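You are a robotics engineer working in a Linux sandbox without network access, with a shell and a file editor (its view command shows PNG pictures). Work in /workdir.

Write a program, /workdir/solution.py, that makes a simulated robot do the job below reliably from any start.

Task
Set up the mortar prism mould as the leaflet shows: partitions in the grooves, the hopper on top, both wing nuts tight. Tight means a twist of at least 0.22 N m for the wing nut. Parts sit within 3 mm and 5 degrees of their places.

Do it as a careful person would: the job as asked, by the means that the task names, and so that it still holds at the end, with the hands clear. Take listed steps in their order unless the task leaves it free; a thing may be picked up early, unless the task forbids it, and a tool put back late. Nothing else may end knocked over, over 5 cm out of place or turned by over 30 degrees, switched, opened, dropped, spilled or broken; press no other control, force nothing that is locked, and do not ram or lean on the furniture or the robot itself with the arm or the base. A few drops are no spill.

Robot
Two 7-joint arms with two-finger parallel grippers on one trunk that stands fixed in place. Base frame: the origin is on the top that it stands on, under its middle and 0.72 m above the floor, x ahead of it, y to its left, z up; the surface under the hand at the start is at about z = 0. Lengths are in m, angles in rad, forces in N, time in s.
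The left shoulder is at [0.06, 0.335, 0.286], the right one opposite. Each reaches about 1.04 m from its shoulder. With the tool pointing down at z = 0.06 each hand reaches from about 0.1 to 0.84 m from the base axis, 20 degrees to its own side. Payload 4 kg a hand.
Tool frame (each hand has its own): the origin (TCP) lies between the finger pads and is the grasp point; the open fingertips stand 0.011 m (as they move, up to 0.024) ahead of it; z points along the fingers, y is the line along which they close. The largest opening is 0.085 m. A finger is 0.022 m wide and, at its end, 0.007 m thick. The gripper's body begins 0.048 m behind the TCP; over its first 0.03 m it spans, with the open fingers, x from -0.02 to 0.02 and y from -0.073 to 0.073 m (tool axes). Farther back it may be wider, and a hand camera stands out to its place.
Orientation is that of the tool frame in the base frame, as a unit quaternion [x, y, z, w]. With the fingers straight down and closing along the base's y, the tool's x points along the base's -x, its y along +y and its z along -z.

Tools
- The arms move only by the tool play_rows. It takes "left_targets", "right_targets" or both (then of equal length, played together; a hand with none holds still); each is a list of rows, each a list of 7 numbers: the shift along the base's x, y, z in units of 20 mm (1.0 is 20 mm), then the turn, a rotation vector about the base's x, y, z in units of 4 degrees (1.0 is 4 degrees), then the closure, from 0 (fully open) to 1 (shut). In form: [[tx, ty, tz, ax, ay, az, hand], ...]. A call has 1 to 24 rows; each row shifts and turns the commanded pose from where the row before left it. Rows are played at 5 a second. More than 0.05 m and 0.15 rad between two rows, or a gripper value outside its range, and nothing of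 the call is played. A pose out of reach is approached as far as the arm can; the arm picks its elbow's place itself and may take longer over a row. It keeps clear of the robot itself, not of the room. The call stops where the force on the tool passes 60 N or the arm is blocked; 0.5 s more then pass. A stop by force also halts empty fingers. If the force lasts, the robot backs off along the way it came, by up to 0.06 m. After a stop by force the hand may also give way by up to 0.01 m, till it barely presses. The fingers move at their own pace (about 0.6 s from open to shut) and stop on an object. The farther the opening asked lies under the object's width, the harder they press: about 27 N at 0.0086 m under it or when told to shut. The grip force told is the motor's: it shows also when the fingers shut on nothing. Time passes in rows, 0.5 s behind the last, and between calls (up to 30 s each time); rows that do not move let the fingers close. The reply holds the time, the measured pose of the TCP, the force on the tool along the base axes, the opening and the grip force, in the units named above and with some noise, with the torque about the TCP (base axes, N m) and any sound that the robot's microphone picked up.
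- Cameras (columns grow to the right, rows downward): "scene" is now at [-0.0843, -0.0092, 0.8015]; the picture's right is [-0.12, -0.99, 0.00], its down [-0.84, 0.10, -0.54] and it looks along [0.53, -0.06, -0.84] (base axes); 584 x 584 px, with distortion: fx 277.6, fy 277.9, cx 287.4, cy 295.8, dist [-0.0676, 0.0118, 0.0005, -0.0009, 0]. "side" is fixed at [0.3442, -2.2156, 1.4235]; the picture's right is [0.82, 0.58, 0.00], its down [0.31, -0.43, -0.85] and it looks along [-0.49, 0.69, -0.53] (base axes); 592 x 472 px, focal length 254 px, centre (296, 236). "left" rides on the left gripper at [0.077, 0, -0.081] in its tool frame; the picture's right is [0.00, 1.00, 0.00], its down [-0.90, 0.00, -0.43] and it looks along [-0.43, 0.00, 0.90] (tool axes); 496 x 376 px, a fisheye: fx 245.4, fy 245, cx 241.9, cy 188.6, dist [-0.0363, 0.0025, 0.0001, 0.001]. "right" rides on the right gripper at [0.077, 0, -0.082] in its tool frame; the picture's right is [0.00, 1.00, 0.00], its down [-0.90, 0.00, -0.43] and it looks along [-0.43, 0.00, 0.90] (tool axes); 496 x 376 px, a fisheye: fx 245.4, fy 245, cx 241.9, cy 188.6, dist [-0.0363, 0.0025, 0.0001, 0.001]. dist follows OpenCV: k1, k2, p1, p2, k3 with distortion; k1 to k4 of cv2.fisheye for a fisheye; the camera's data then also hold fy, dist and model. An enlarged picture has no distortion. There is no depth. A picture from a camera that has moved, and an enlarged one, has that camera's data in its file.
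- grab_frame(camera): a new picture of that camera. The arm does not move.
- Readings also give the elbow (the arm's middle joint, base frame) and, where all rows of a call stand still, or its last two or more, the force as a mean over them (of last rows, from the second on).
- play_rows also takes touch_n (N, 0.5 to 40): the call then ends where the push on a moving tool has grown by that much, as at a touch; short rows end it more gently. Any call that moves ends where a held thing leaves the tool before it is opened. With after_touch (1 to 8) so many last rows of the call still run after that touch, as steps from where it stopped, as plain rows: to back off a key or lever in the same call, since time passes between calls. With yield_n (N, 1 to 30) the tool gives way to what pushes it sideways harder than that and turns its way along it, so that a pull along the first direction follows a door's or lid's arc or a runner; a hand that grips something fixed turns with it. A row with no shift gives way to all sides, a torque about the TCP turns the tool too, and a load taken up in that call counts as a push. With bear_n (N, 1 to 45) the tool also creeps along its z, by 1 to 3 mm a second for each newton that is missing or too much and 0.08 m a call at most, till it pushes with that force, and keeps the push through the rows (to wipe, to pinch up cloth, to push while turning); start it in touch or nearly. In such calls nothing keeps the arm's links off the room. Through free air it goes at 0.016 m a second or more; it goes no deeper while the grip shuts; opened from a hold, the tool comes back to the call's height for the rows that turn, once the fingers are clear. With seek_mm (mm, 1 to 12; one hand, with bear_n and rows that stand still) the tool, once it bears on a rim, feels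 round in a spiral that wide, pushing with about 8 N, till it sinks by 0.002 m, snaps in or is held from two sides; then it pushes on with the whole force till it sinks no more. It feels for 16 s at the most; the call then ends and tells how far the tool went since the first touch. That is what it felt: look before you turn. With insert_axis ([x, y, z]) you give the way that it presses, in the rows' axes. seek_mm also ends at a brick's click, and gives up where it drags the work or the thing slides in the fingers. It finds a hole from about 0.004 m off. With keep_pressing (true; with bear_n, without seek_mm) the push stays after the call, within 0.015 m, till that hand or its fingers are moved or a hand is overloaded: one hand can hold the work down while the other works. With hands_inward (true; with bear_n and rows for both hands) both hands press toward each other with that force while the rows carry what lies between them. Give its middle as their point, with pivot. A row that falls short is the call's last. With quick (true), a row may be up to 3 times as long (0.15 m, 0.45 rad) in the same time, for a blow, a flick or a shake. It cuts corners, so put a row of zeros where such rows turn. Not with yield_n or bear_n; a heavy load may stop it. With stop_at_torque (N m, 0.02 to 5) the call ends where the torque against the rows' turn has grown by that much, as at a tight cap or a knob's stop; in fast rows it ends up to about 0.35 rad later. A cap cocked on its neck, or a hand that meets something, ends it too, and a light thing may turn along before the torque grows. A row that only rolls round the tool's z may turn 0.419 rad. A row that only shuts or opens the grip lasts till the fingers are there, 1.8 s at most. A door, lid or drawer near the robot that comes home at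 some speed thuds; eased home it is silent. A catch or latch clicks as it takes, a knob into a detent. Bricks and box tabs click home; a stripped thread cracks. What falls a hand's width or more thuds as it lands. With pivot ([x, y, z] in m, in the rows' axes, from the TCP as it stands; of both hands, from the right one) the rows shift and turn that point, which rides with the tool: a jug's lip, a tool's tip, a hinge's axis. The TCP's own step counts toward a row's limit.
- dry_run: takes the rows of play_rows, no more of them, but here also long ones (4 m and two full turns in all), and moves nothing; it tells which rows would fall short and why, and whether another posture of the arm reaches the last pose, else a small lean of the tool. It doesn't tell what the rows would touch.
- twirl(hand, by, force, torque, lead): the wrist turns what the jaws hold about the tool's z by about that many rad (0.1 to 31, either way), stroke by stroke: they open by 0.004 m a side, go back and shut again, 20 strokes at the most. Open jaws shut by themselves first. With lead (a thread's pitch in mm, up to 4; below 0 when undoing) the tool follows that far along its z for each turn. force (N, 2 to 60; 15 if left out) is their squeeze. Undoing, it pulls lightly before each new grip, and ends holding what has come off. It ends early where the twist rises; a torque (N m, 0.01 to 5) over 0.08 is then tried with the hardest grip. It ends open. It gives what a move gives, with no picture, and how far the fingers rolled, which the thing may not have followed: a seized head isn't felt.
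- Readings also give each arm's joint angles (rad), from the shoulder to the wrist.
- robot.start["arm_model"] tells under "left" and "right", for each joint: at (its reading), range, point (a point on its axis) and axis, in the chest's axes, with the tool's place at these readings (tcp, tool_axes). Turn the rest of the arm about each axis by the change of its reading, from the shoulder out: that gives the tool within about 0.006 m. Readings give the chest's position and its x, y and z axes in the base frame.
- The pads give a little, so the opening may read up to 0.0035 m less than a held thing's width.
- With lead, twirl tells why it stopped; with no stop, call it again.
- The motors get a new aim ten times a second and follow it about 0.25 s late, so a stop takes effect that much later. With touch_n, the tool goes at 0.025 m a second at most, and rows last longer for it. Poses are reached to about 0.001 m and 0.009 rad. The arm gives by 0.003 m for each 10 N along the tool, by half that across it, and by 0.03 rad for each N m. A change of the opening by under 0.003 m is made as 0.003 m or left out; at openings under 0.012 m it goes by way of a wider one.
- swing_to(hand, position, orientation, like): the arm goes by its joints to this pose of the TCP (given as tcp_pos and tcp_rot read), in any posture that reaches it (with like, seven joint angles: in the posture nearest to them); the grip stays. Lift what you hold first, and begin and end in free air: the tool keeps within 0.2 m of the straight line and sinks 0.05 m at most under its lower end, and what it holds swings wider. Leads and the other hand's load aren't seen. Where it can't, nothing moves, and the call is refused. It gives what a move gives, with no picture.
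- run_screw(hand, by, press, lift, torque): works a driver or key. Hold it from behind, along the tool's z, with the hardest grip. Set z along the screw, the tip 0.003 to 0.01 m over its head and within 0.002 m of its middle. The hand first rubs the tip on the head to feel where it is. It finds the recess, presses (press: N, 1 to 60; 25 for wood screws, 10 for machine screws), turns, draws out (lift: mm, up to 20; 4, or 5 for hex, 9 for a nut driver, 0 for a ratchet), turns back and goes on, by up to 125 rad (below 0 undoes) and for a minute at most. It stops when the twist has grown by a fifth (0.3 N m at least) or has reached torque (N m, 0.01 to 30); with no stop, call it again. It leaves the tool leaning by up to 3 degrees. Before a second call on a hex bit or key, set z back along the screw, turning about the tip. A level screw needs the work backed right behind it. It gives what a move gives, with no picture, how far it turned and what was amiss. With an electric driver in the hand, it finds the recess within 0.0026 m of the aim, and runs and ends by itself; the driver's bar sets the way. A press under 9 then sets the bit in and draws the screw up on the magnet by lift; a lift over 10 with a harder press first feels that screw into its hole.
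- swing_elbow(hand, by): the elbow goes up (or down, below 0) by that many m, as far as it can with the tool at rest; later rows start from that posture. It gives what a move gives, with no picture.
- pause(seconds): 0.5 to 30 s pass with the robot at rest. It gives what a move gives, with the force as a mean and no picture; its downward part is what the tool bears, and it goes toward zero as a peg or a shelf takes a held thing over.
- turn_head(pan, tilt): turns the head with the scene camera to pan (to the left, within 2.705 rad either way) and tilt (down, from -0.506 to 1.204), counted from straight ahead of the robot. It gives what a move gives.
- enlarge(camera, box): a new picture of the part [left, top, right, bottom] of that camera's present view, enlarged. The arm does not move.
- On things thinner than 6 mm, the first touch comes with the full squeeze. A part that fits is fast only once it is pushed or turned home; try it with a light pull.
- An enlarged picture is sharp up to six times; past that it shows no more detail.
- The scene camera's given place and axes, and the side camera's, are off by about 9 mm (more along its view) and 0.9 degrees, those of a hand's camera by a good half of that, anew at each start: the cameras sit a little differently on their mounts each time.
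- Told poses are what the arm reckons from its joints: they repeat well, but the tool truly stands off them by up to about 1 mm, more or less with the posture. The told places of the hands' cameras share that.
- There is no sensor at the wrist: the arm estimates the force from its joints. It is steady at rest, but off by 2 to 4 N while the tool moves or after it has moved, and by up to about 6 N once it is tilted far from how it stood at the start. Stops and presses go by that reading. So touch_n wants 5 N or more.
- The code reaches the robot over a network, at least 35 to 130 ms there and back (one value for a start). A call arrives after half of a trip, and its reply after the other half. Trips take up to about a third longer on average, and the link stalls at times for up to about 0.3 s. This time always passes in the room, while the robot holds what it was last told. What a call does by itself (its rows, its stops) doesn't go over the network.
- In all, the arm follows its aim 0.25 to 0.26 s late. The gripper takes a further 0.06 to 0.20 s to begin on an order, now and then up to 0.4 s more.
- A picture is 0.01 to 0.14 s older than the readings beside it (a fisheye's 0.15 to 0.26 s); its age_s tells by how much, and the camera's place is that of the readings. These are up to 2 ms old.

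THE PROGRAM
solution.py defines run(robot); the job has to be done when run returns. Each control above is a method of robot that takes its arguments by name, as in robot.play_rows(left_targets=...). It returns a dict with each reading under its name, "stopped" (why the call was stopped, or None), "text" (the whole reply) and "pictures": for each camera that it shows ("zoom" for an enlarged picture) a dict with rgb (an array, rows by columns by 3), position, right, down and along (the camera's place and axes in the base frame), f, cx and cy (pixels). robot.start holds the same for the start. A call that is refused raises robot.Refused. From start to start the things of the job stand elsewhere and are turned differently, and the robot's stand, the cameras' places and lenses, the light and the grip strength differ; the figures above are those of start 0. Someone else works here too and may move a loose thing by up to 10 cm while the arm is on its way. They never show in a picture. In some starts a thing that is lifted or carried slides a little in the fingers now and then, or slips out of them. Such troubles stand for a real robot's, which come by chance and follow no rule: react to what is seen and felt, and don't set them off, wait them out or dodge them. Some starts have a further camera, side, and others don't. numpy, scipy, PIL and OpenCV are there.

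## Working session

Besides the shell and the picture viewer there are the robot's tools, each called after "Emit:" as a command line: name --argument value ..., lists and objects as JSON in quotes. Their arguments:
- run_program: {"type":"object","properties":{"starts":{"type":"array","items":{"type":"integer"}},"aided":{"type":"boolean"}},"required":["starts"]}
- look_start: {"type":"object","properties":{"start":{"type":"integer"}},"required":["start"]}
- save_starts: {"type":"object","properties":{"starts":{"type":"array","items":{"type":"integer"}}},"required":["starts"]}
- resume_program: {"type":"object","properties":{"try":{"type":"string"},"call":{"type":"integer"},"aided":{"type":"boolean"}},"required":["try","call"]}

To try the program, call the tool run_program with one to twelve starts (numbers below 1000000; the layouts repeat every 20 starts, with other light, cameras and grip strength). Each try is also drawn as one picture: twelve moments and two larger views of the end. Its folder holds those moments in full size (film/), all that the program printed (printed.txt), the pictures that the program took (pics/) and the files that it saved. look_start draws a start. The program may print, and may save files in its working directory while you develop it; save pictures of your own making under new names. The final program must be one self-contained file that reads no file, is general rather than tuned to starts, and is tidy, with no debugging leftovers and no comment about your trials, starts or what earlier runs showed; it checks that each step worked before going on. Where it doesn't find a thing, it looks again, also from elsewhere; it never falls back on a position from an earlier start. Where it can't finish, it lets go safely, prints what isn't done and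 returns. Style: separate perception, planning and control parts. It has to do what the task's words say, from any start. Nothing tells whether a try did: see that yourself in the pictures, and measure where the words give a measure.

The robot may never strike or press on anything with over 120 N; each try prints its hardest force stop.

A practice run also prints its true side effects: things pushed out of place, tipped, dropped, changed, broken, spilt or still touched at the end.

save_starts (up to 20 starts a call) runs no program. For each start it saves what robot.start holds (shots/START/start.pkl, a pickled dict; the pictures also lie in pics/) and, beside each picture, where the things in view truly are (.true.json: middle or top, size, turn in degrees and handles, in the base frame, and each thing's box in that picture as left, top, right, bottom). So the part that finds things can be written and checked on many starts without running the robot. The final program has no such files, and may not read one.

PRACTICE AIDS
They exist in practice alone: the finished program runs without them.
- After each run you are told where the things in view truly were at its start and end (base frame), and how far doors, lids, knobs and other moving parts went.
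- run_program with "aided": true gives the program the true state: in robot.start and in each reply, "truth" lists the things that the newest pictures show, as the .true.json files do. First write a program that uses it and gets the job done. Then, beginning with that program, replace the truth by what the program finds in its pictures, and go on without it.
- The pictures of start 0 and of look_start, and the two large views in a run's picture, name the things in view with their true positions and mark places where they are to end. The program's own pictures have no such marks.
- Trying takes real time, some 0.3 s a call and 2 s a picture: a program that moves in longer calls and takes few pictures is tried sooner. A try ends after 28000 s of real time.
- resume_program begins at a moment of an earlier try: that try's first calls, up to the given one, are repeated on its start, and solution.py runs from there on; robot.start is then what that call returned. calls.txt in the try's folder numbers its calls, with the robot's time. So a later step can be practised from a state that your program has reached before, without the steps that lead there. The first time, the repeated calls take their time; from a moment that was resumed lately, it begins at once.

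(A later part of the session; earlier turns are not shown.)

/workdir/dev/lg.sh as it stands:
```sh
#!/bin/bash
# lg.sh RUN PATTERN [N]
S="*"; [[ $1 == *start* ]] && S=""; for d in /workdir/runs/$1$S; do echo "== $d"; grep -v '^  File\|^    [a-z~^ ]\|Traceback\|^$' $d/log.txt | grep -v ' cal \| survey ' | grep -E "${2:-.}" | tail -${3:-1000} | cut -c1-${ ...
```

```bash
cd /workdir/dev; cat src/s_plan.py
```

```text
# ======================================================================
# Planning: picking and placing
# ======================================================================

APPROACH = 0.065
AMPLE_GAP, LEAST_GAP = 5 * MM, 1.5 * MM
CLUTTER_HEIGHT = 0.035
STROKE, NARROW_COST = np.pi, 4
MOST_LEAN, OFFER_TILT, HANDS_APART = 58 * DEG, 45 * DEG, 8 * MM


def backed(tool, by=APPROACH):
    return tool @ shift(0, 0, -by)


def lifted(T, by=APPROACH):
    return moved(T, by * Z)


def stroke(tool):
    """The poses through which the tool turns a nut, with some to spare."""
    return [tool @ turn(Z, share * STROKE) for share in (0.55, 1.1)]


class Stance:
    """A tool pose at which to close or open the jaws, the opening that leaves the most room, and the way out."""

    def __init__(self, tool, opening, way, cost=0.0):
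        self.tool, self.opening, self.way, self.cost = tool, opening, way, cost


def roll_cost(roll):
    return 3 * abs(roll) + 12 * roll ** 2


def find_stance(solids, part, grip, roll, way):
    """The stance for a grip on a part at that pose, reached along `way`; None if the hand has no room."""
    tool = part @ grip.rolled(roll)
    shut = gripper_spheres(grip.width)
    if tool[2, 2] > -0.6 or (carried(shut, [tool])[0, :, 2] - shut.radii).min() < 1.2 * MM:
        return None
    least = body_gap(solids, shut, [tool]).min()
    if least < LEAST_GAP:
        return None
    poses = [way(tool, by) for by in (0, 0.012, 0.03, APPROACH)]
    width, options = grip.width * np.cos(roll) + grip.bite * abs(np.sin(roll)), []
    for play in (0.008, 0.005, 0.0035, 0.0025):
        opening = round(width + 2 * play, 3)
        gap = body_gap(solids, gripper_spheres(opening), poses).min()
        options.append((min(gap, least, 0.8 * play, AMPLE_GAP), opening))
        if gap > 0.8 * play:
            break
    gap, opening = max(options)
    return Stance(tool, opening, way, roll_cost(roll) + 4 * (1 - gap / AMPLE_GAP)) if gap >= LEAST_GAP else None


class Transfer:
    """One arm takes a thing in a grip, and sets it into a slot or lays it down as `result`.

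    With no place, it hands the thing over. With no grip, it pushes the thing from the pick to the place.
    """

    def __init__(self, arm, thing, grip, pick, place, cost):
        self.arm, self.thing, self.grip, self.pick, self.place, self.cost = arm, thing, grip, pick, place, cost
        self.slot, self.result = None, None


def fallen_plate(thing):
    return thing.kind in THICKNESS and thing.rest.name != "upright"


def cheapest(plans):
    return min((plan for plan in plans if plan), key=lambda plan: plan.cost, default=None)


class Planner:
    """Plans the next move of a part, for any of the given arms."""

    def __init__(self, scene, arms):
        self.scene, self.arms, self.narrow = scene, arms, False
        x, y, z = arms[0].kinematics.shoulder
        self.robot = TRUNK + union(cylinder(x, side * y, 0.05, 0, z + 0.06) for side in (-1, 1))

    def able(self, arm, thing, poses):
        """Whether the arm can lead its tool through the poses while the other arm is parked."""
        solids = BENCH + self.scene.obstacles(thing)
        router = Router(arm.kinematics, solids, arm.other.parked_body, gripper_spheres(0.03))
        if self.narrow:
            router.narrow()
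        return len(router.postures(poses[0], poses[1:])) > 0

    def near(self, place, without):
        solids = self.scene.obstacles(without) + self.robot
        return solids.only(solids.gaps(place[None])[:, 0] < 0.3)

    def picks(self, solids, thing, grip):
        for S in symmetries(thing.kind, flips=True):
            lean = tilt_of(thing.pose @ S @ grip.tool @ DOWN) if grip.across else tilt_of(thing.pose @ S)
            if thing.kind in THICKNESS and lean > MOST_LEAN:
                continue
            for roll in grip.rolls[:None if thing.rest.name == "upright" else 7]:
                stance = find_stance(solids, thing.pose @ S, grip, roll, backed)
                if stance:
                    yield stance
                    if stance.cost < roll_cost(roll) + 0.5 and not self.narrow:
                        break

    def strain(self, arm, pick, place, turning=False):
        """The cost of reaching far, of turning the wrist far or near to its limit, and of doing again what went wrong."""
        shoulder = arm.kinematics.shoulder
        rolls = [wrap(yaw_of(T) - np.arctan2(*(T[:2, 3] - shoulder[:2])[::-1])) for T in (pick, place)]
        reach = sum(np.linalg.norm(T[:2, 3] - shoulder[:2]) for T in (pick, place))
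        at_hand = distance(backed(pick), arm.pose) < 0.03 and angle_between(pick, arm.pose) < 0.2
        wrist = 0.15 * abs(rolls[0] - rolls[1]) + 0.1 * sum(np.abs(rolls)) + turning * abs(wrap(rolls[1] - STROKE / 2))
        failed = sum((plan.arm is arm) + 2 * (angle_between(plan.pick.tool, pick) < 0.15)
                     for plan in self.scene.failures if distance(plan.pick.tool, pick) < 0.03)
        return 2 * reach + distance(pick, place) + wrist + failed - 0.5 * at_hand

    def placing(self, solids, goal, grip):
        """The stance for setting a part down at the goal, or None."""
        if grip.tipped is None:
            return find_stance(solids, goal, grip, 0, lifted)
        tool, opening = goal @ grip.tipped @ grip.tool, grip.width + (5 * MM if grip.across else 0.012)
        hand, poses = gripper_spheres(opening), [tool, backed(tool, 0.02), backed(tool), lifted(tool, 0.02)]
        centres = apply(tool, hand.centres)
        low = centres[centres[:, 2] - hand.radii < CLUTTER_HEIGHT]
        if body_gap(solids, hand, poses).min() < AMPLE_GAP or self.scene.bare_round(low) < 0.015:
            return None
        return Stance(tool, opening, backed)

    def transfer(self, thing, grips, goals, depth=0.0, turning=False):
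        """The cheapest way to bring a thing to one of the goals and to turn it there, or None."""
        at_pick, at_place = self.near(thing.place, thing), self.near(goals[0][:3, 3], thing)

        @functools.cache
        def can_pick(arm, pick):
            return self.able(arm, thing, [backed(pick.tool), pick.tool, lifted(pick.tool)])

        @functools.cache
        def can_place(arm, place):
            then = stroke(place.tool) if turning else [place.way(place.tool)]
            return self.able(arm, thing, [lifted(place.tool, APPROACH + depth), place.tool, *then])

        best = None
        for grip in sorted(grips, key=lambda grip: grip.cost):
            if best and best.cost < grip.cost + 1.2:
                break
            places = [place for place in (self.placing(at_place, goal, grip) for goal in goals) if place]
            plans = [Transfer(arm, thing, grip, pick, place,
                              grip.cost + pick.cost + place.cost + self.strain(arm, pick.tool, place.tool, turning))
                     for pick in (self.picks(at_pick, thing, grip) if places else ())
                     for place in places for arm in self.arms]
            plans = sorted((plan for plan in plans if not best or plan.cost < best.cost), key=lambda plan: plan.cost)
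            best = next((p for p in plans if can_pick(p.arm, p.pick) and can_place(p.arm, p.place)), best)
        return best

    def into_slot(self, thing):
        """The transfer of a thing into a vacant slot, or None."""
        kind, plans = thing.kind, []
        if thing.rest.name != "upright" and kind is not HOPPER:
            return None
        for slot in self.scene.vacant(kind)[:1 if kind is PARTITION else 2]:
            turns = [turn(Z, yaw) for yaw in np.arange(8) * np.pi / 4] if kind is NUT else symmetries(kind)
            goals = [self.scene.seat(slot) @ S for S in turns]
            plans.append(self.transfer(thing, grips_for(kind), goals, slot.depth, kind is NUT))
            if plans[-1]:
                plans[-1].slot = slot
        return cheapest(plans)

    @staticmethod
    def carrying(thing):
        """The grips in which a thing can be carried to a resting place."""
        return (tipping_grips if thing.kind in SMALL_PARTS and thing.rest.name != "upright" else grips_for)(thing.kind)

    def graspable(self, thing, worst=np.inf):
        solids = self.near(thing.place, thing)
        return any(pick.cost + grip.cost < worst and self.able(arm, thing, [backed(pick.tool), pick.tool])
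                   for grip in self.carrying(thing) for pick in self.picks(solids, thing, grip) for arm in self.arms)

    def resting_places(self, thing, rest):
        """The thing as it could rest on the bare bench or base plate; handy places first."""
        scene, solids = self.scene, self.scene.obstacles(thing)
        seats = np.array([scene.seat(slot)[:3, 3] for slot in scene.vacant(thing.kind)[:1] if thing.kind is not PARTITION]
                         or [scene.base.place])
        spots, room = scene.spots[scene.elbow_room > 0.045], scene.elbow_room[scene.elbow_room > 0.045]
        way = np.linalg.norm(spots - seats[0], axis=1) + 0.5 * np.linalg.norm(spots - thing.place, axis=1)
        reach = {arm: np.linalg.norm((spots - arm.kinematics.shoulder)[:, :2], axis=1) for arm in (self.arms[0], self.arms[0].other)}
        cramped = sum(np.maximum(0.24 - away, 0) for away in reach.values()) + np.maximum(0.2 - spots[:, 0], 0)
        far = np.maximum(np.min([reach[arm] for arm in self.arms], axis=0) - 0.65, 0)
        spots = spots[np.argsort(way + 3 * (cramped + far) - 4 * np.minimum(room, 0.08))]
        gap = 0.045 if thing.kind in SMALL_PARTS else 0.025
        tried = []
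        for spot in [scene.base.place] * (thing.kind is END_PLATE) + list(spots):
            if not within_reach(spot) or any(np.linalg.norm(spot - other) < 0.04 for other in tried):
                continue
            tried.append(spot)
            ground = ground_at(scene.base, spot)
            standing_out = solids.only(solids.corners()[..., 2].max(axis=1) > ground + MM)
            for yaw in yaw_of(thing.frame) + np.array([0, 1, -1, 2, -2, 3, -3, 4]) * np.pi / 4:
                there = Thing(thing.kind, rest, flat_pose(*spot[:2], ground + rest.lowest, yaw), 1.0, ground)
                if standing_out.gaps(there.points).min() > gap and (ground or scene.bare_round(there.points) > 0.025):
                    yield there
            if len(tried) > 60:
                return

    def staging(self, thing, helpers):
        """A transfer to a resting place from which the helpers can set the thing into its slot, or None."""
        turns = symmetries(thing.kind) if thing.kind is SLEEVE else [np.eye(4)]
        for there in self.resting_places(thing, thing.kind.rests[0]) if self.graspable(thing) else ():
            plan = self.transfer(thing, self.carrying(thing), [there.pose @ S for S in turns])
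            sequel = plan and Planner(self.scene.supposing(thing, there).when_due(thing.kind), helpers).into_slot(there)
            if sequel:
                plan.result, plan.cost = there, plan.cost + sequel.cost
                return plan
        return None

    def putting_away(self, arm, thing, grip):
        """The transfers that lay a thing, as the arm holds it, in a resting place."""
        flat = grip.across and thing.kind in THICKNESS
        for there in self.resting_places(thing, thing.rest if isinstance(grip, Pinch) else thing.kind.rests[flat]):
            if flat and (there.pose @ grip.tool)[2, 2] > 0:
                there = askew(thing.kind, there.pose @ HALF_TURN)
            place = self.placing(self.near(there.place, thing), there.pose, grip)
            if place and self.able(arm, thing, [lifted(place.tool), place.tool, place.way(place.tool)]):
                plan = Transfer(arm, thing, grip, None, place, place.cost)
                plan.result = there
                yield plan

    def freeing(self, thing):
        """A transfer that fetches a small part out of a tight place, or None."""
        taking = self.taking(thing, pinches(thing.kind))
        if not taking:
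            return None
        held = askew(thing.kind, taking.pick.tool @ inverse(taking.grip.tool))
        plan = next(Planner(self.scene.supposing(thing, None), [taking.arm]).putting_away(taking.arm, held, taking.grip), None)
        if plan:
            plan.thing, plan.pick, plan.cost = thing, taking.pick, taking.cost
        return plan

    def pushing(self, thing, heading, length):
        """The move in which the shut fingers push a thing that far along the x of a level frame, or None."""
        solids, hand, by = self.near(thing.place, thing), gripper_spheres(0), length * heading[:3, 0]
        rear = apply(inverse(heading), thing.points)[:, 0].min()
        floor = max(thing.points[:, 2].min(), 0) + 2.5 * MM
        leans = [(0, 0), *itertools.product((20, 35, 45), range(0, 360, 45))]
        for (lean, bearing), spin in itertools.product(leans, np.arange(4) * np.pi / 2):
            slant = turn(turn(Z, bearing * DEG)[:3, 0], lean * DEG)
            tool = heading @ shift(rear - 0.016) @ slant @ DOWN @ turn(Z, spin) @ shift(0, 0, -tip_ahead(0))
            tool = lifted(tool, floor - (apply(tool, hand.centres)[:, 2] - hand.radii).min())
            start, end = (Stance(T, 0, backed) for T in (tool, moved(tool, by + 0.008 * unit(by))))
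            way_in, way_on = through([backed(tool), tool], 0.015), through([tool, end.tool, backed(end.tool)], 0.015)
            if body_gap(solids + thing.solids, hand, way_in).min() > 2 * MM < body_gap(solids, hand, way_on).min():
                plans = [Transfer(arm, thing, None, start, end, 10 * length + lean / 30 + self.strain(arm, tool, end.tool))
                         for arm in self.arms if self.able(arm, thing, [backed(tool), tool, end.tool])]
                if plans:
                    return cheapest(plans)
        return None

    def shoving(self, thing):
        """The move that pushes a thing along the bench to where it can be taken, or None."""
        kind, solids, plans = thing.kind, self.near(thing.place, thing), []
        rest = kind.rests[1] if fallen_plate(thing) else thing.rest
        for yaw, length in itertools.product(np.arange(4) * np.pi / 2, (0.04, 0.08, 0.13)):
            heading = flat_pose(*thing.place, yaw_of(thing.frame) + yaw)
            there = Thing(kind, rest, moved(flat_pose(*thing.place, yaw_of(thing.frame)), length * heading[:3, 0]))
            if thing.points[:, 2].min() > 0.02 or overlap(there, solids) or not within_reach(there.place):
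                continue
            then = Planner(self.scene.supposing(thing, there), self.arms)
            sequel = then.taking(there, edge_grips(kind) if fallen_plate(thing) else self.carrying(there))
            plan = sequel and self.pushing(thing, heading, length)
            if plan:
                plan.cost += sequel.cost / 2
                plans.append(plan)
        return cheapest(plans)

    def tightening(self, slot):
        """The transfer that takes a nut on its stud and only turns it, or None."""
        scene = copy.copy(self.scene)
        scene.steps = [[other for other in step if other is not slot] for step in scene.steps]
        solids = Planner(scene, self.arms).near(slot.thing.place, None)
        grip = grips_for(NUT)[0]
        nut = standing(NUT, flat_pose(*self.scene.seat(slot)[:2, 3], SLEEVE_TOP + MM, yaw_of(slot.thing.pose)))
        plans = [Transfer(arm, nut, grip, pick, pick, self.strain(arm, pick.tool, pick.tool, True))
                 for pick in self.picks(solids, nut, grip) for arm in self.arms]
        for plan in plans:
            plan.slot = slot
        return cheapest(p for p in plans if self.able(p.arm, None, [backed(p.pick.tool), p.pick.tool, *stroke(p.pick.tool)]))

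    def taking(self, thing, grips):
        """The cheapest transfer that only takes a thing, or None."""
        solids, best = self.near(thing.place, thing), None
        for grip in sorted(grips, key=lambda grip: grip.cost):
            if best and best.cost < grip.cost + 3:
                break
            plans = [Transfer(arm, thing, grip, pick, None, grip.cost + pick.cost / 2 + self.strain(arm, pick.tool, pick.tool))
                     for pick in self.picks(solids, thing, grip) for arm in self.arms]
            best = cheapest([best] + [p for p in plans if (not best or p.cost < best.cost)
                                      and self.able(p.arm, thing, [backed(p.pick.tool), p.pick.tool, lifted(p.pick.tool)])])
        return best

    def loosenings(self, thing):
        """The transfers that take a plate by an end; first by the one that juts out over the bare bench."""
        if thing.kind not in THICKNESS or thing.place[2] > PLATE_HEIGHT + RACK_HEIGHT:
            return []
        plans = [self.taking(thing, [grip for grip in end_grips(thing.kind) if grip.contact[0, 3] * side > 0]) for side in (-1, 1)]
        return sorted(filter(None, plans), key=lambda plan: plan.cost - 600 * self.scene.bareness(plan.pick.tool[:3, 3]))

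    def taking_over(self, giver, tool, links):
        """The other arm's transfer for the plate that the giver holds out, with its tool and links there; or None."""
        taker, kind, solids = giver.other, giver.held.kind, BENCH + self.scene.obstacles()
        part, opening = tool @ giver.held.in_tool, round(THICKNESS[kind] + 0.018, 3)
        hand = gripper_spheres(opening) + gripper_spheres(THICKNESS[kind])
        jaws = (gripper_spheres(PLATE_HEIGHT) + gripper_spheres(PLATE_HEIGHT + 0.012)).at(tool)
        router = Router(taker.kinematics, solids, links, gripper_spheres(opening))
        for grip in sorted(taking_grips(kind), key=lambda grip: grip.cost):
            for S in symmetries(PARTITION, flips=True):
                T = part @ S @ grip.tool
                if (T[2, 2] < -0.4 and sphere_gap(carried(hand, [T, backed(T, 0.03)]), hand.radii, jaws.centres, jaws.radii).min()
                        > HANDS_APART and len(router.postures(backed(T), [T]))):
                    if kind is END_PLATE and S[1, 1] < 0:
                        grip = Grip(HALF_TURN @ grip.contact, grip.bite, grip.width)
                    return Transfer(taker, standing(kind, T @ inverse(grip.tool)), grip, Stance(T, opening, backed), None, grip.cost)
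        return None

    def offers(self, giver):
        """Tool poses at which the giver can hold out its plate, aslant, so that the other arm can take it by its faces."""
        side, (x, y, _) = np.sign(giver.kinematics.shoulder[1]), self.scene.base.place
        router = Router(giver.kinematics, BENCH + self.scene.obstacles(), Spheres([-X], 0), giver.hand())
        for aside, height, ahead, yaw in itertools.product((0.22, -0.22, 0), (0.14, 0.19), (0.03, 0.1), (0, np.pi)):
            part = shift(x + ahead, y + aside, height) @ turn(X, -side * OFFER_TILT) @ DOWN @ turn(Z, yaw)
            roll = np.arcsin(giver.held.in_tool[2, 2]) * np.sign(giver.held.in_tool[1, 2])
            tool = part @ turn(X, roll / 2)
            postures = router.postures(tool, [backed(tool)]) if router.hand_gap([tool])[0] > 0.03 else ()
            if len(postures):
                centres, radii, _ = link_spheres(giver.kinematics, postures[:1])
                if self.taking_over(giver, tool, Spheres(centres[0], radii)):
                    yield tool

    def next_move(self, things, helpers, early=False):
        """The cheapest move for one of the things: into a slot unless it is `early`, to a resting place, or to the other hand.

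        Each way of moving comes with the least that it can cost, and with a surcharge for the moves that must follow it.
        """
        ways = [(0, 0, self.into_slot, [] if early else things),
                (4.5, 0.5, lambda thing: self.staging(thing, helpers), things),
                (7, 5, lambda thing: self.taking(thing, edge_grips(thing.kind)), list(filter(fallen_plate, things))),
                (8, 6.5, self.freeing, [thing for thing in things if thing.kind in SMALL_PARTS]),
                (14, 11, self.shoving, [] if early else things)]
        best = None
        for self.narrow, (least, surcharge, way, suited) in itertools.product((False, True), ways):
            for thing in suited:
                plan = way(thing) if not best or best.cost > least + NARROW_COST * self.narrow + 2 else None
                if plan:
                    plan.cost += surcharge + NARROW_COST * self.narrow
                best = cheapest([best, plan])
        return best
```

```bash
cd /workdir/dev; cat src/q_route.py src/c_gripper.py
```

```text
JOINT_MARGIN = 0.12
LINK_CLEARANCE, TRAVEL_CLEARANCE, NARROW = 0.015, 0.012, 0.4
TRUNK = box(-0.16, 0.05, -0.05, 0.05, 0, 0.9)


def least_gap(solids, centres, radii):
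    """For each row of sphere centres, the least distance of its spheres to the solids."""
    middle = (centres.min(axis=1) + centres.max(axis=1)) / 2
    extent = (np.linalg.norm(centres - middle[:, None], axis=2) + radii).max(axis=1)
    near = solids.gaps(middle) < extent + 0.05
    least = np.full(len(centres), 0.05)
    for i in np.flatnonzero(near.any(axis=1)):
        rows = near[i]
        gaps = solids.only([i]).gaps(centres[rows].reshape(-1, 3)).reshape(rows.sum(), -1) - radii
        least[rows] = np.minimum(least[rows], gaps.min(axis=1))
    return least


def carried(body, poses):
    """The body's sphere centres at each of the poses."""
    poses = np.asarray(poses)
    return body.centres @ poses[:, :3, :3].transpose(0, 2, 1) + poses[:, None, :3, 3]


def body_gap(solids, body, poses):
    return least_gap(solids, carried(body, poses), body.radii)


def sphere_gap(centres, radii, others, other_radii):
    between = np.linalg.norm(centres[:, :, None] - others[..., None, :, :], axis=3)
    return (between - radii[:, None] - other_radii).min(axis=(1, 2))


def link_spheres(kinematics, q):
    """Sphere centres along upper arm, forearm and wrist for rows of joint angles, and their radii."""
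    tools, points, _ = kinematics.forward(q)
    shoulder, elbow, wrist, flange = points[:, 1], points[:, 3], points[:, 5], points[:, 6]
    chain = [shoulder + s * (elbow - shoulder) for s in np.linspace(0.3, 1, 7)]
    chain += [elbow + s * (wrist - elbow) for s in np.linspace(0.2, 1, 7)]
    chain += [wrist + s * (flange - wrist) for s in np.linspace(0.3, 0.95, 4)]
    radii = [0.052] * 5 + [0.06, 0.072, 0.058] + [0.05] * 5 + [0.058] + [0.048] * 4
    return np.stack(chain, axis=1), np.array(radii), tools


def straight(A, B, extra_turn=0.0, step=0.04, turn_step=0.13):
    """Tool poses from A to B; the roll about the tool's z is changed by extra_turn."""
    axis = np.cross(A[:3, 2], B[:3, 2])
    lean = unit(axis) * np.arctan2(np.linalg.norm(axis), A[:3, 2] @ B[:3, 2])
    rest = (Rotation.from_rotvec(lean).as_matrix() @ A[:3, :3]).T @ B[:3, :3]
    roll = np.arctan2(rest[1, 0], rest[0, 0]) + extra_turn
    if distance(A, B) < 1e-4 and np.linalg.norm(lean) < 1e-3:
        turn_step *= 2.5
    n = int(np.ceil(max(distance(A, B) / step, np.hypot(roll, np.linalg.norm(lean)) / turn_step, 1e-3)))
    shares = np.arange(1, n + 1)[:, None] / n
    poses = np.tile(np.eye(4), (n, 1, 1))
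    poses[:, :3, 3] = A[:3, 3] + shares * (B[:3, 3] - A[:3, 3])
    poses[:, :3, :3] = (Rotation.from_rotvec(shares * lean).as_matrix() @ A[:3, :3]
                        @ Rotation.from_rotvec(shares * roll * Z).as_matrix())
    return list(poses)


def through(poses, step=0.04):
    return [T for A, B in zip(poses, poses[1:]) for T in straight(A, B, step=step)]


class Route:
    """Tool poses to follow, with swings by the joints (each to a pose and a posture) between two stretches."""

    def __init__(self, before, swings=(), after=()):
        self.before, self.swings, self.after = list(before), list(swings), list(after)

    def __len__(self):
        return len(self.before) + len(self.after) + 20 * len(self.swings)


def raised(T, height, x=None, y=None):
    return pose([T[0, 3] if x is None else x, T[1, 3] if y is None else y, max(T[2, 3], height)], T[:3, :3])


class Router:
    """Finds postures and routes for one arm among fixed solids and the other arm."""

    def __init__(self, kinematics, solids, other_arm, body):
        self.kinematics, self.other_arm, self.body = kinematics, other_arm, body
        self.link_room, self.hand_room = LINK_CLEARANCE, TRAVEL_CLEARANCE
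        self.refused = []
        x, y, z = kinematics.shoulder
        self.inward = -np.sign(y)
        self.column = cylinder(x, y, 0.05, 0, z + 0.06)
        self.solids = solids + TRUNK + cylinder(x, -y, 0.052, 0, z + 0.06)

    def narrow(self):
        """Make do with less clearance from now on. Returns whether that is a change."""
        ample = self.link_room == LINK_CLEARANCE
        self.link_room, self.hand_room = NARROW * LINK_CLEARANCE, NARROW * TRAVEL_CLEARANCE
        return ample

    def link_gap(self, q):
        """How far the arm's links are from everything, and the hand from the robot itself."""
        centres, radii, tools = link_spheres(self.kinematics, q)
        hand = carried(Spheres(self.body.centres[::4], self.body.radii[::4]), tools), self.body.radii[::4]
        other = self.other_arm.centres, self.other_arm.radii
        return np.min([least_gap(self.solids, centres, radii),
                       least_gap(self.column, centres[:, 10:], radii[10:]) + 0.01,
                       sphere_gap(centres, radii, *other), sphere_gap(*hand, *other) + 0.008,
                       sphere_gap(*hand, centres[:, :7], radii[:7])], axis=0)

    def hand_gap(self, poses):
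        return body_gap(self.solids + self.column, self.body, poses)

    def trace(self, q, poses):
        """The joint angles along tool poses, for each row of q, and whether the arm can follow."""
        trail, able = [], np.ones(len(q), bool)
        floor = np.minimum(JOINT_MARGIN, self.kinematics.margin(q) - 0.01)
        for T in poses:
            before = q
            q, error = self.kinematics.settle(q, T, 2)
            able &= (error < 0.002) & (self.kinematics.margin(q) > floor) & (np.abs(q - before).max(axis=1) < 0.45)
            trail.append(q)
            if not able.any():
                break
        return np.stack(trail, axis=1), able

    def awkwardness(self, q):
        """Least for an elbow that is high and inward, with shoulder and wrist bent the usual way."""
        elbow = self.kinematics.forward(q)[1][:, 3]
        return -3 * elbow[:, 2] - self.inward * elbow[:, 1] + 0.8 * (q[:, 1] < 0) + 0.8 * (q[:, 5] < 0)

    def postures(self, T, then=()):
        """Clear postures at T from which the tool can go on through `then`, the best first."""
        q = self.kinematics.postures(T, np.linspace(-1.5, 1.5, 21))
        q = q[self.kinematics.margin(q) > JOINT_MARGIN + 0.04]
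        if not len(q):
            return q
        trail, able = self.trace(q, [T] + through([T, *then]))
        q, trail = q[able], trail[able]
        if not len(q):
            return q
        ends = trail[:, [0, trail.shape[1] // 2, -1]]
        gap = self.link_gap(ends.reshape(-1, 7)).reshape(len(q), -1).min(axis=1)
        order = np.argsort(self.awkwardness(q) - 20 * gap - 2 * np.minimum(self.kinematics.margin(trail).min(axis=1), 0.6))
        return q[order[gap[order] > self.link_room + 0.003]]

    def follows(self, q, poses, then=()):
        """The joint angles at the last pose, if the links stay clear all the way and through `then`."""
        trail, able = self.trace(q[None], poses + through([poses[-1], *then]))
        if not able[0]:
            return None
        gaps = self.link_gap(np.vstack([q, trail[0]]))
        return trail[0, len(poses) - 1] if gaps.min() > min(self.link_room, gaps[0] - MM) else None

    def can_swing(self, first, last, clear):
        """Whether a swing between two postures keeps near the straight line, level and clear."""
        if any(np.abs([first, last] - ends)[:, :4].max() < 0.7 for ends in self.refused):
            return False
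        swing = np.linspace(first, last, 30)
        tools = self.kinematics.forward(swing)[0]
        stray = tools[:, :3, 3] - np.linspace(tools[0, :3, 3], tools[-1, :3, 3], 30)
        if (np.linalg.norm(stray, axis=1).max() > (0.1 if self.refused else 0.17)
                or tools[:, 2, 3].min() < tools[[0, -1], 2, 3].min() - 0.04
                or tools[:, 2, 2].max() > tools[[0, -1], 2, 2].max() + 0.3):
            return False
        gaps = self.link_gap(swing)
        return gaps.min() > min(self.link_room, gaps[0] - MM) and clear(tools)

    def easier_posture(self, q, T):
        """A much less awkward posture for the same tool pose, to which the arm can swing; or None."""
        limit = self.awkwardness(q[None])[0] - 0.35
        return next((other for other in self.postures(T)[:8] if self.awkwardness(other[None])[0] < limit
                     and self.can_swing(q, other, lambda tools: self.hand_gap(tools).min() > 2 * TRAVEL_CLEARANCE)), None)

    def swing_chain(self, first, lasts, hubs, clear):
        """A short chain of swings from `first` to one of `lasts`, by way of the hubs; None if none is found."""
        nodes = np.vstack([first, lasts, *hubs])
        apart = np.linalg.norm((nodes[:, None] - nodes) * (1, 1, 1, 1, 0.7, 0.7, 0.3), axis=2)
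        left = apart[:, 1:len(lasts) + 1].min(axis=1)
        queue, done = [(0.0, 0.0, [0])], set()
        for _ in range(1500):
            while queue and queue[0][2][-1] in done:
                heapq.heappop(queue)
            if not queue:
                break
            _, cost, chain = heapq.heappop(queue)
            if len(chain) > 1 and not self.can_swing(*nodes[chain[-2:]], clear):
                continue
            if 0 < chain[-1] <= len(lasts):
                return nodes[chain[1:]]
            done.add(chain[-1])
            for node, step in enumerate(0.5 + apart[chain[-1]] ** 2):
                heapq.heappush(queue, (cost + step + 2 * left[node], cost + step, chain + [node]))
        return None

    def route(self, q, start, goal, then=(), swings=0):
        """A clear route from the present pose to the goal, with no swing, one or several; or None."""
        ends = self.hand_gap([start, goal])
        if ends[1] < 0:
            return None
        limits = np.minimum(ends - MM, self.hand_room)

        def clear(poses):
            away = np.linalg.norm(np.array(poses)[:, None, :3, 3] - [start[:3, 3], goal[:3, 3]], axis=2)
            return (self.hand_gap(poses) > np.minimum((limits + 0.05 * away).min(axis=1), self.hand_room)).all()

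        def distinct(poses):
            return poses[:1] + [B for A, B in zip(poses, poses[1:]) if distance(A, B) > MM]

        def legs(A, B):
            lift, drop = raised(start, A[2, 3]), raised(goal, B[2, 3])
            return through(distinct([start, lift, A]), 0.03), through(distinct([B, drop, goal]), 0.03)

        mid_y = self.kinematics.shoulder[1] + 0.2 * self.inward
        stations = [(start, goal)] + [(raised(start, h), raised(goal, h)) for h in (0.15, 0.2, 0.3)]
        stations += [(raised(start, h, x, y), raised(goal, h, x, y))
                     for h in (0.2, 0.3) for x, y in ((0.36, None), (0.38, mid_y), (0.45, mid_y))]
        for A, B in stations if not swings else ():
            out, back = legs(A, B)
            roll = rotation_between(A, B) @ A[:3, 2]
            for extra in (0.0, -2 * np.pi * np.sign(roll)):
                poses = out + straight(A, B, extra) + back
                if clear(poses) and self.follows(q, poses, then) is not None:
                    return Route(poses)

        arrivals = self.postures(goal, then) if swings else ()
        for A, B in (stations[2:] if swings == 1 else stations[:4]) if len(arrivals) else ():
            out, back = legs(A, B)
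            first = self.follows(q, out) if out else q
            if first is None or not clear(out + [B] + back):
                continue
            trail, able = self.trace(arrivals[:12], [goal] + back[::-1] + [B])
            lasts = [last for last in trail[able, -1] if self.follows(last, [B] + back, then) is not None]
            if not lasts or min(A[2, 3], B[2, 3]) < 0.12:
                continue
            turned = [turn(Z, yaw) @ A for yaw in np.arange(6) * np.pi / 3]
            hubs = [A, B] + [raised(T, 0.28, 0.42, y) for T in turned for y in (mid_y, mid_y + 0.2 * self.inward)]
            chain = self.swing_chain(first, lasts, [self.postures(T)[::3] for T in hubs if swings > 1], clear)
            if chain is not None:
                return Route(out, zip([*self.kinematics.forward(chain)[0][:-1], B], chain), back)
        return None

    def way_out(self, q, start):
        """A short move that takes the hand clear of what it stands close to, or the joints off their limits; or None."""
        def freedom(poses, joints):
            return np.minimum(self.hand_gap(poses) / self.hand_room, 1.5).mean() + min(4 * self.kinematics.margin(joints[None])[0], 2.5)

        best, least = (freedom([start], q) + 0.15, None), min(self.hand_gap([start])[0], self.hand_room)
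        for bearing, (out, up) in itertools.product(np.arange(12) * np.pi / 6, ((0.04, 0.02), (0.07, 0.04), (0.05, 0))):
            poses = straight(start, moved(start, turn(Z, bearing)[:3, :3] @ (out, 0, up)), step=0.01)
            joints = self.follows(q, poses) if self.hand_gap(poses).min() > least - 0.2 * MM else None
            if joints is not None and freedom(poses, joints) > best[0]:
                best = freedom(poses, joints), poses
        return best[1]

    def best_route(self, q, start, goals, then):
        """A route to one of the goals: an early one, by a short way, if possible without a swing."""
        for swings in (0, 1, 2):
            best = None
            for rank, goal in enumerate(goals):
                if best and best[0] < 2 * rank + len(straight(start, goal)):
                    continue
                route = self.route(q, start, goal, then, swings)
                if route and (not best or 2 * rank + len(route) < best[0]):
                    best = 2 * rank + len(route), route
            if best:
                return best[1]
        return None


# ======================================================================
# The gripper, in its tool frame
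# ======================================================================

FULL_OPENING = 0.085
PAD_LENGTH, PAD_HALF_WIDTH, PAD_THICKNESS = 0.0375, 0.011, 0.0075


def finger_joints(opening):
    """(y, z) of the joints of one finger's linkage: inner, pad, outer, elbow and drive."""
    inner, drive = np.array([0.0132, -0.0775]), np.array([0.0306, -0.0835])
    lean = np.arcsin((opening / 2 + PAD_THICKNESS - inner[0]) / 0.0575)
    pad = inner + 0.0575 * np.array([np.sin(lean), np.cos(lean)])
    swing = 0.570 - lean
    elbow = drive + 0.0318 * np.array([np.cos(swing), np.sin(swing)])
    return inner, pad, pad + (0.018, -0.0065), elbow, drive


def tip_ahead(opening):
    """How far the fingertips stand ahead of the TCP."""
    return finger_joints(opening)[1][1] + 0.0445


def gripper_solids(opening):
    """The fingers and the palm, as they hide things from the hand's camera."""
    inner, pad, outer, elbow, drive = finger_joints(opening)
    tip, near = tip_ahead(opening), opening / 2

    def link(a, b, half_width):
        length = np.linalg.norm(b - a) / 2 + 0.007
        slope = turn(X, np.arctan2(b[1] - a[1], b[0] - a[0]))
        return box(-half_width, half_width, -length, length, -0.007, 0.007).at(shift(0, *(a + b) / 2) @ slope)

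    finger = union([box(-PAD_HALF_WIDTH, PAD_HALF_WIDTH, near, near + PAD_THICKNESS, tip - PAD_LENGTH, tip),
                    box(-0.011, 0.011, near, near + 0.014, pad[1], tip - 0.015),
                    link(inner, pad, 0.0195), link(pad, outer, 0.0135),
                    link(outer, elbow, 0.0135), link(elbow, drive, 0.0135)])
    return finger + finger.at(turn(Z, np.pi)) + box(-0.0375, 0.0375, -0.043, 0.043, -0.14, -0.066)


class Spheres:
    """A moving body as a cloud of spheres, for clearance checks."""

    def __init__(self, centres=(), radii=()):
        self.centres = np.array(centres, float).reshape(-1, 3)
        self.radii = np.zeros(len(self.centres)) + radii

    def __add__(self, other):
        return Spheres(np.vstack([self.centres, other.centres]), np.concatenate([self.radii, other.radii]))

    def at(self, T):
        return Spheres(apply(T, self.centres), self.radii)


def lattice(xs, ys, zs):
    return np.array(list(itertools.product(xs, ys, zs)))


@functools.lru_cache(maxsize=256)
def gripper_spheres(opening):
    """The whole hand: fingers, palm and camera."""
    inner, pad, outer, elbow, drive = finger_joints(opening)
    tip, near, r = tip_ahead(opening), opening / 2, PAD_THICKNESS / 2

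    def link(a, b, half_width, n):
        xs = np.linspace(0.007 - half_width, half_width - 0.007, 2 + (half_width > 0.015))
        return Spheres([(x, y, z) for y, z in np.linspace(a, b, n) for x in xs], 0.0072)

    finger = (Spheres(lattice(np.linspace(-0.0075, 0.0075, 4), [near + r], tip - np.linspace(r, 0.034, 6)), r)
              + Spheres(lattice([-0.011, 0, 0.011], [near, near + PAD_THICKNESS], [tip]), 0.0)
              + link((near + 0.007, tip - 0.022), pad, 0.012, 3) + link(inner, pad, 0.0195, 5)
              + link(outer, elbow, 0.0135, 5) + link(elbow, drive, 0.0135, 3))
    palm = (Spheres(lattice([-0.02, 0.02], [-0.025, 0, 0.025], [-0.083]), 0.02)
            + Spheres(lattice([0], [0], [-0.105, -0.13]), 0.043))
    camera = (Spheres(lattice([0.055, 0.08], [-0.015, 0.015], [-0.095]), 0.02)
              + Spheres(lattice([0.058], [-0.026, 0, 0.026], [-0.153]), 0.026)
              + Spheres(lattice([-0.04], [0], [-0.115]), 0.022))
    return finger + finger.at(turn(Z, np.pi)) + palm + camera


def covering_spheres(solids, step=0.02):
    """Spheres that roughly cover the solids."""
    cover = Spheres()
    for T, half in zip(solids.poses, solids.halves):
        counts = np.ceil(2 * half / step).astype(int)
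        ticks = [(np.arange(n) + 0.5) * 2 * h / n - h for h, n in zip(half, counts)]
        cover += Spheres(apply(T, lattice(*ticks)), np.linalg.norm(half / counts))
    return cover
```

```bash
cd /workdir/dev; ./lg.sh 062_start141 'stroke' 60 170; cat hooks.py
```

```text
== /workdir/runs/062_start141
 687 p128 1166s stroke 0 10 [ 282.2019 -220.0579  111.4052] 180 0.018 [ 0.9  2.8 -0.3] [0.26, 0.01, -0.13]
 691 p128 1175s stroke 1 10 [ 282.2019 -220.0579  111.4052] 181 0.018 [ 3.  -2.9 -0.8] [-0.06, 0.1, -0.12]
 695 p128 1184s stroke 2 10 [ 282.2019 -220.0579  111.4052] 179 0.018 [ 2.3 -7.1  0.4] [-0.33, -0.1, -0.1]
 699 p128 1193s stroke 3 10 [ 282.2019 -220.0579  111.4052] 180 0.018 [  4.9 -11.6  -0.2] [-0.35, -0.29, 0.02]
 703 p128 1203s stroke 4 10 [ 282.2019 -220.0579  111.4052] 180 0.0168 [  8.1 -16.2  -0.2] [-0.35, -0.24, 0.02]
 707 p128 1212s stroke 5 10 [ 282.2019 -220.0579  111.4052] 180 0.0168 [ 13. -25.   1.] [-0.23, 0.21, -0.12]
 712 p128 1224s stroke 6 10 [ 282.2019 -220.0579  111.4052] 179 0.0165 [  4.1 -22.4   3.4] [-0.44, -0.17, 0.0]
 716 p128 1233s stroke 7 10 [ 282.2019 -220.0579  111.4052] 180 0.0168 [  6.3 -19.7   1.5] [-0.42, -0.19, 0.02]
 720 p128 1242s stroke 8 10 [ 282.2019 -220.0579  111.4052] 180 0.0168 [  6.9 -20.1   1.2] [-0.34, -0.19, 0.13]
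 724 p128 1251s stroke 9 10 [ 282.2019 -220.0579  111.4052] 180 0.0168 [  8.7 -17.5  -1. ] [-0.48, -0.01, -0.04]
 744 p132 1282s stroke 0 9 [282.3533  35.4114 111.4052] 180 0.018 [6.1 3.7 0.4] [-0.25, 0.2, 0.02]
 748 p132 1292s stroke 1 9 [282.3533  35.4114 111.4052] 180 0.018 [ 7.1  8.  -0.3] [-0.12, -0.29, 0.11]
 752 p132 1301s stroke 2 9 [282.3533  35.4114 111.4052] 180 0.018 [13.1 12.3  0. ] [0.19, -0.13, 0.18]
 756 p132 1311s stroke 3 9 [282.3533  35.4114 111.4052] 179 0.0168 [16.  16.   4.7] [-0.11, -0.08, -0.04]
 760 p132 1320s stroke 4 9 [282.3533  35.4114 111.4052] 74 0.0281 [ 0.1 -0.1  1.7] [0.28, 0.07, 0.17]
 777 p136 1341s stroke 0 2 [281.9028  34.4913 111.4052] 180 0.018 [1.4 5.1 0. ] [-0.05, 0.15, 0.0]
 781 p136 1351s stroke 1 2 [281.9028  34.4913 111.4052] 179 0.018 [ 6.2 13.3  1.3] [-0.01, -0.33, 0.24]
 786 p136 1364s stroke 2 2 [281.9028  34.4913 111.4052] 180 0.0168 [ 8.4 32.2  1.5] [0.02, 0.01, 0.07]
 835 p136 1410s stroke 3 2 [281.9028  34.4913 111.4052] 180 0.0043 [18.1 -2.1 -1.1] [-0.55, -0.31, 0.35]
 851 p136 1427s stroke 4 2 [281.9028  34.4913 111.4052] 24 0.018 [12.7 -4.4  0.2] [-0.54, 0.13, 0.11]
 868 p140 1447s stroke 0 1 [282.0703  34.9398 111.4052] 180 0.018 [ 2.6  5.1 -0.2] [-0.08, -0.27, 0.03]
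 873 p140 1460s stroke 1 1 [282.0703  34.9398 111.4052] 180 0.0168 [17.6 18.4 -0.1] [0.25, 0.07, 0.11]
 887 p140 1481s stroke 2 1 [282.0703  34.9398 111.4052] 180 0.0 [-0.8  0.8  0.3] [-0.21, 0.08, -0.04]
 892 p140 1495s stroke 3 1 [282.0703  34.9398 111.4052] 180 0.0165 [7.2 9.5 2.9] [-0.03, 0.07, 0.17]
 905 p140 1514s stroke 4 1 [282.0703  34.9398 111.4052] 180 0.0168 [10.9 11.3 -1. ] [0.0, -0.48, 0.03]
 921 p140 1530s stroke 5 1 [282.0703  34.9398 111.4052] 15 0.0275 [ 1.8 -8.2  2.4] [-0.06, 0.39, 0.07]


import pickle, time, traceback
STRICT=False; LIMIT=1900
np.set_printoptions(precision=4,suppress=True,linewidth=200)
def six(T): return np.r_[T[:3,3]*1000,Rotation.from_matrix(T[:3,:3]).as_rotvec()/DEG].round(1)
LOG=open('log.txt','w'); NOW={'t':0,'n':0,'p':0}
def say(*a): print('%4d p%d %.0fs'%(NOW['n'],NOW['p'],NOW['t']),*a,file=LOG,flush=True)
def truth(link,name,near=None):
    if 'truth' in link.robot.start:
        t=[x for x in link.call('grab_frame',camera='scene')['truth'] if name in x['name']]
        if near is not None: t=sorted(t,key=lambda x:np.linalg.norm(x['centre']-near[:3,3]))[:1]
        say('     truth',[(x['centre'],x['yaw'],x.get('tilt')) for x in t],'' if near is None else near[:3,3])
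_call=Link.call
def call(self,name,**k):
    NOW['n']+=1
    if NOW['t']>LIMIT: raise RuntimeError('time')
    r=_call(self,name,**k); NOW['t']=r.get('time_s',NOW['t']); NOW['p']+=name in('grab_frame','enlarge')
    NOW.setdefault('truth',{}).update({(NOW['p'],i):x for i,x in enumerate(r.get('truth') or [])} if name=='grab_frame' else {})
    extra=[l[:130] for l in r.get('text','').split('\n') if l and not l.startswith(('left','right','chest','head','time_s','picture')) and 'as much as was asked' not in l and not l.startswith(('hardest press','stops so far'))]
    if extra and name not in('grab_frame','enlarge'): say('  !',name,*extra)
    return r
Link.call=call
def slim(v): return dict(rgb=v.rgb,told=v.told,f=v.f,centre=v.centre,model=v.model,dist=v.dist,blinds=(v.blinds.poses,v.blinds.halves,v.blinds.rounds),arms=(v.arms.centres,v.arms.radii),error=v.mount.error,mount=id(v.mount),tint=v.mount.bench_colour)
def slim_thing(t): return ((BASE,*PARTS).index(t.kind),*((t.kind.rests.index(t.rest),t.frame) if t.rest in t.kind.rests else (-1,t.pose)),t.score,t.ground)
def fat_thing(a,b,*c): k=(BASE,*PARTS)[a]; return Thing(k,k.rests[b],*c) if b>=0 else askew(k,*c[:2])
def keep(name,views,**k): pickle.dump(dict(views=[slim(v) for v in views],**k),open('v%03d_%s.pkl'%(NOW['p'],name),'wb'))
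def wrap_fn(owner,name,after):
    f=owner[name] if isinstance(owner,dict) else getattr(owner,name)
    def g(*a,**k):
        r=f(*a,**k); after(r,*a); return r
    owner.__setitem__(name,g) if isinstance(owner,dict) else setattr(owner,name,g)
def th(t): return t and '%s %s (%.4f %.4f %.4f) %.0f s%.2f'%(t.kind.name,t.rest.name,*t.place,yaw_of(t.frame)/DEG,t.score)
def desc(p):
    if not p: return 'NONE'
    if not p.grip: return 'SHOVE %s %s lean%.0f c%.1f'%(p.arm.side,((p.place.tool-p.pick.tool)[:2,3]*1e3).round(),tilt_of(p.pick.tool@DOWN)/DEG,p.cost)
    g=p.grip; return ('PINCH%.0f '%(g.width*1e3))*isinstance(g,Pinch)+'%s %s pitch%.0f roll%.0f bite%.0f open%.0f c%.1f'%(p.arm.side,'-> '+th(p.result) if p.result else 'slot' if p.place else 'edges',np.arcsin(g.contact[0,2])/DEG,np.arcsin(p.pick.tool[2,1])/DEG,g.bite*1e3,p.pick.opening*1e3,p.cost)
wrap_fn(Arm,'swing',lambda r,a,T,q: say('  swing',a.side,a.pose[:3,3],a.joints.round(1)))
PRED={}; TRAILS=open('trails.pkl','wb')
def predicted(router,arm,route=None):
    if route is not None: PRED['q']=None if route.swings else router.trace(arm.joints[None],route.before)[0][0,-1]
    elif PRED['q'] is not None:
        e=arm.kinematics.forward(np.array([PRED['q'],arm.joints]))[1][:,3]
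        if np.linalg.norm(e[0]-e[1])>0.03: say('   elbow off',e[1]-e[0],PRED['q'].round(2),arm.joints.round(2))
_rows=Arm.rows_to
def rows_to(self,poses):
    pickle.dump((self.side,self.joints,self.pose,np.array(poses)),TRAILS); TRAILS.flush(); return _rows(self,poses)
Arm.rows_to=rows_to
wrap_fn(Cell,'calibrate',lambda r,c,a: say('cal',six(a.base_frame),round(c.scene.base.score,2),six(a.mount.error)))
def _parts(r,views,base,fixed,wanted,mishaps,unmoved):
    say('survey','; '.join(th(t) for t in r)); pickle.dump(dict(truth=NOW.get('truth'),views=[slim(v) for v in views],base=base.frame,fixed=fixed.__dict__,mishaps=mishaps,unmoved=[slim_thing(t) for t in unmoved],wanted=[wanted[k] for k in PARTS]),open('survey%03d.pkl'%NOW['p'],'wb'))
wrap_fn(globals(),'find_parts',_parts)
def _rec(r,view,thing,others): say(' see',th(r),'was',six(inverse(thing.frame)@r.frame) if r else th(thing)); keep('see',view,thing=slim_thing(thing),others=others.__dict__)
wrap_fn(globals(),'recognise',_rec)
def _held(r,view,kind,guess,tool,others,*a): say('  held',six(inverse(guess)@r.pose),round(r.support,2),r.count); keep('held',view,kind=kind.name,guess=guess,tool=tool,others=others.__dict__)
wrap_fn(globals(),'fit_held',_held)
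def _off(r,view,kind,guess,others): say('  offered',six(inverse(guess)@r.pose),round(r.support,2),r.count); keep('offer',[view],kind=kind.name,guess=guess,others=others.__dict__)
wrap_fn(globals(),'fit_offered',_off)
wrap_fn(globals(),'fit_mould',lambda r,view,scene,guess,o: say('  mould',six(inverse(guess)@r),'FAILED'*(r is guess)))
wrap_fn(Fitter,'line_up',lambda r,*a: say('PLAN',desc(r)))
wrap_fn(Fitter,'close_on',lambda r,f,a,*p: say('  grasp w=%.4f'%a.opening,a.reading('grasp_force')))
wrap_fn(Arm,'set_opening',lambda r,a,o: TRACE and say('  open',o,a.opening))
TRACE=False
wrap_fn(Fitter,'lower_into',lambda r,f,arm,slot,goal,o: say('  lowered',six(inverse(r)@arm.part),arm.force))
def self_link(arm): return arm.link
wrap_fn(globals(),'find_seated',lambda r,views,scene,frame,slot,g: keep('seated%d'%scene.slots.index(slot),views,frame=frame,guesses=g))
_misfit=misfit
def misfit(kind,part,seat):
    r=_misfit(kind,part,seat); say('  misfit',kind.name,(part[:3,3]-seat[:3,3])*1e3,'%.1f'%(r[1]/DEG)); return r
def checkpoint(f):
    sc=f.scene
    pickle.dump(dict(room=sc.room.__dict__,base=slim_thing(sc.base),things=[slim_thing(t) for t in sc.things],slots=[(s.seat,s.thing and slim_thing(s.thing)) for s in sc.slots],spots=(sc.spots,sc.elbow_room),arms=[(a.mount.error,a.base_frame,a.parked_body.__dict__) for a in f.arms],n=NOW['n']),open('state%04d.pkl'%NOW['n'],'wb'))
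def restore(f,path):
    d=pickle.load(open(path,'rb')); sc=f.scene
    sc.room=Solids(**d['room']); sc.base=fat_thing(*d['base']); sc.things=[fat_thing(*t) for t in d['things']]; sc.spots,sc.elbow_room=d['spots']; NOW['n']=d['n']
    for s,(seat,t) in zip(sc.slots,d['slots']): s.seat,s.thing=seat,t and fat_thing(*t)
    for a,(e,b,pb) in zip(f.arms,d['arms']): a.mount.error,a.base_frame,a.parked_body=e,b,Spheres(**pb)
_go=Cell.go
def go(self,arm,goals,then=()):
    try: _go(self,arm,goals,then)
    except Setback:
        pickle.dump(dict(side=arm.side,q=arm.joints,pose=arm.pose,goals=goals,then=then,solids=(BENCH+self.scene.obstacles()).__dict__,other=arm.other.body().__dict__,hand=arm.hand().__dict__),open('go%04d.pkl'%NOW['n'],'wb')); raise
Cell.go=go
_move=Job.move
def move(self,*a): checkpoint(self.fitter); say('----'); _move(self,*a)
Job.move=move
_run=run
def run(robot):
    try:
        for c in ('left','right','scene'):
            if c not in robot.start.setdefault('pictures',{}): robot.start['pictures'][c]=robot.grab_frame(camera=c)['pictures'][c]
        _run(robot); say('END')
    except Exception: say(traceback.format_exc())
```

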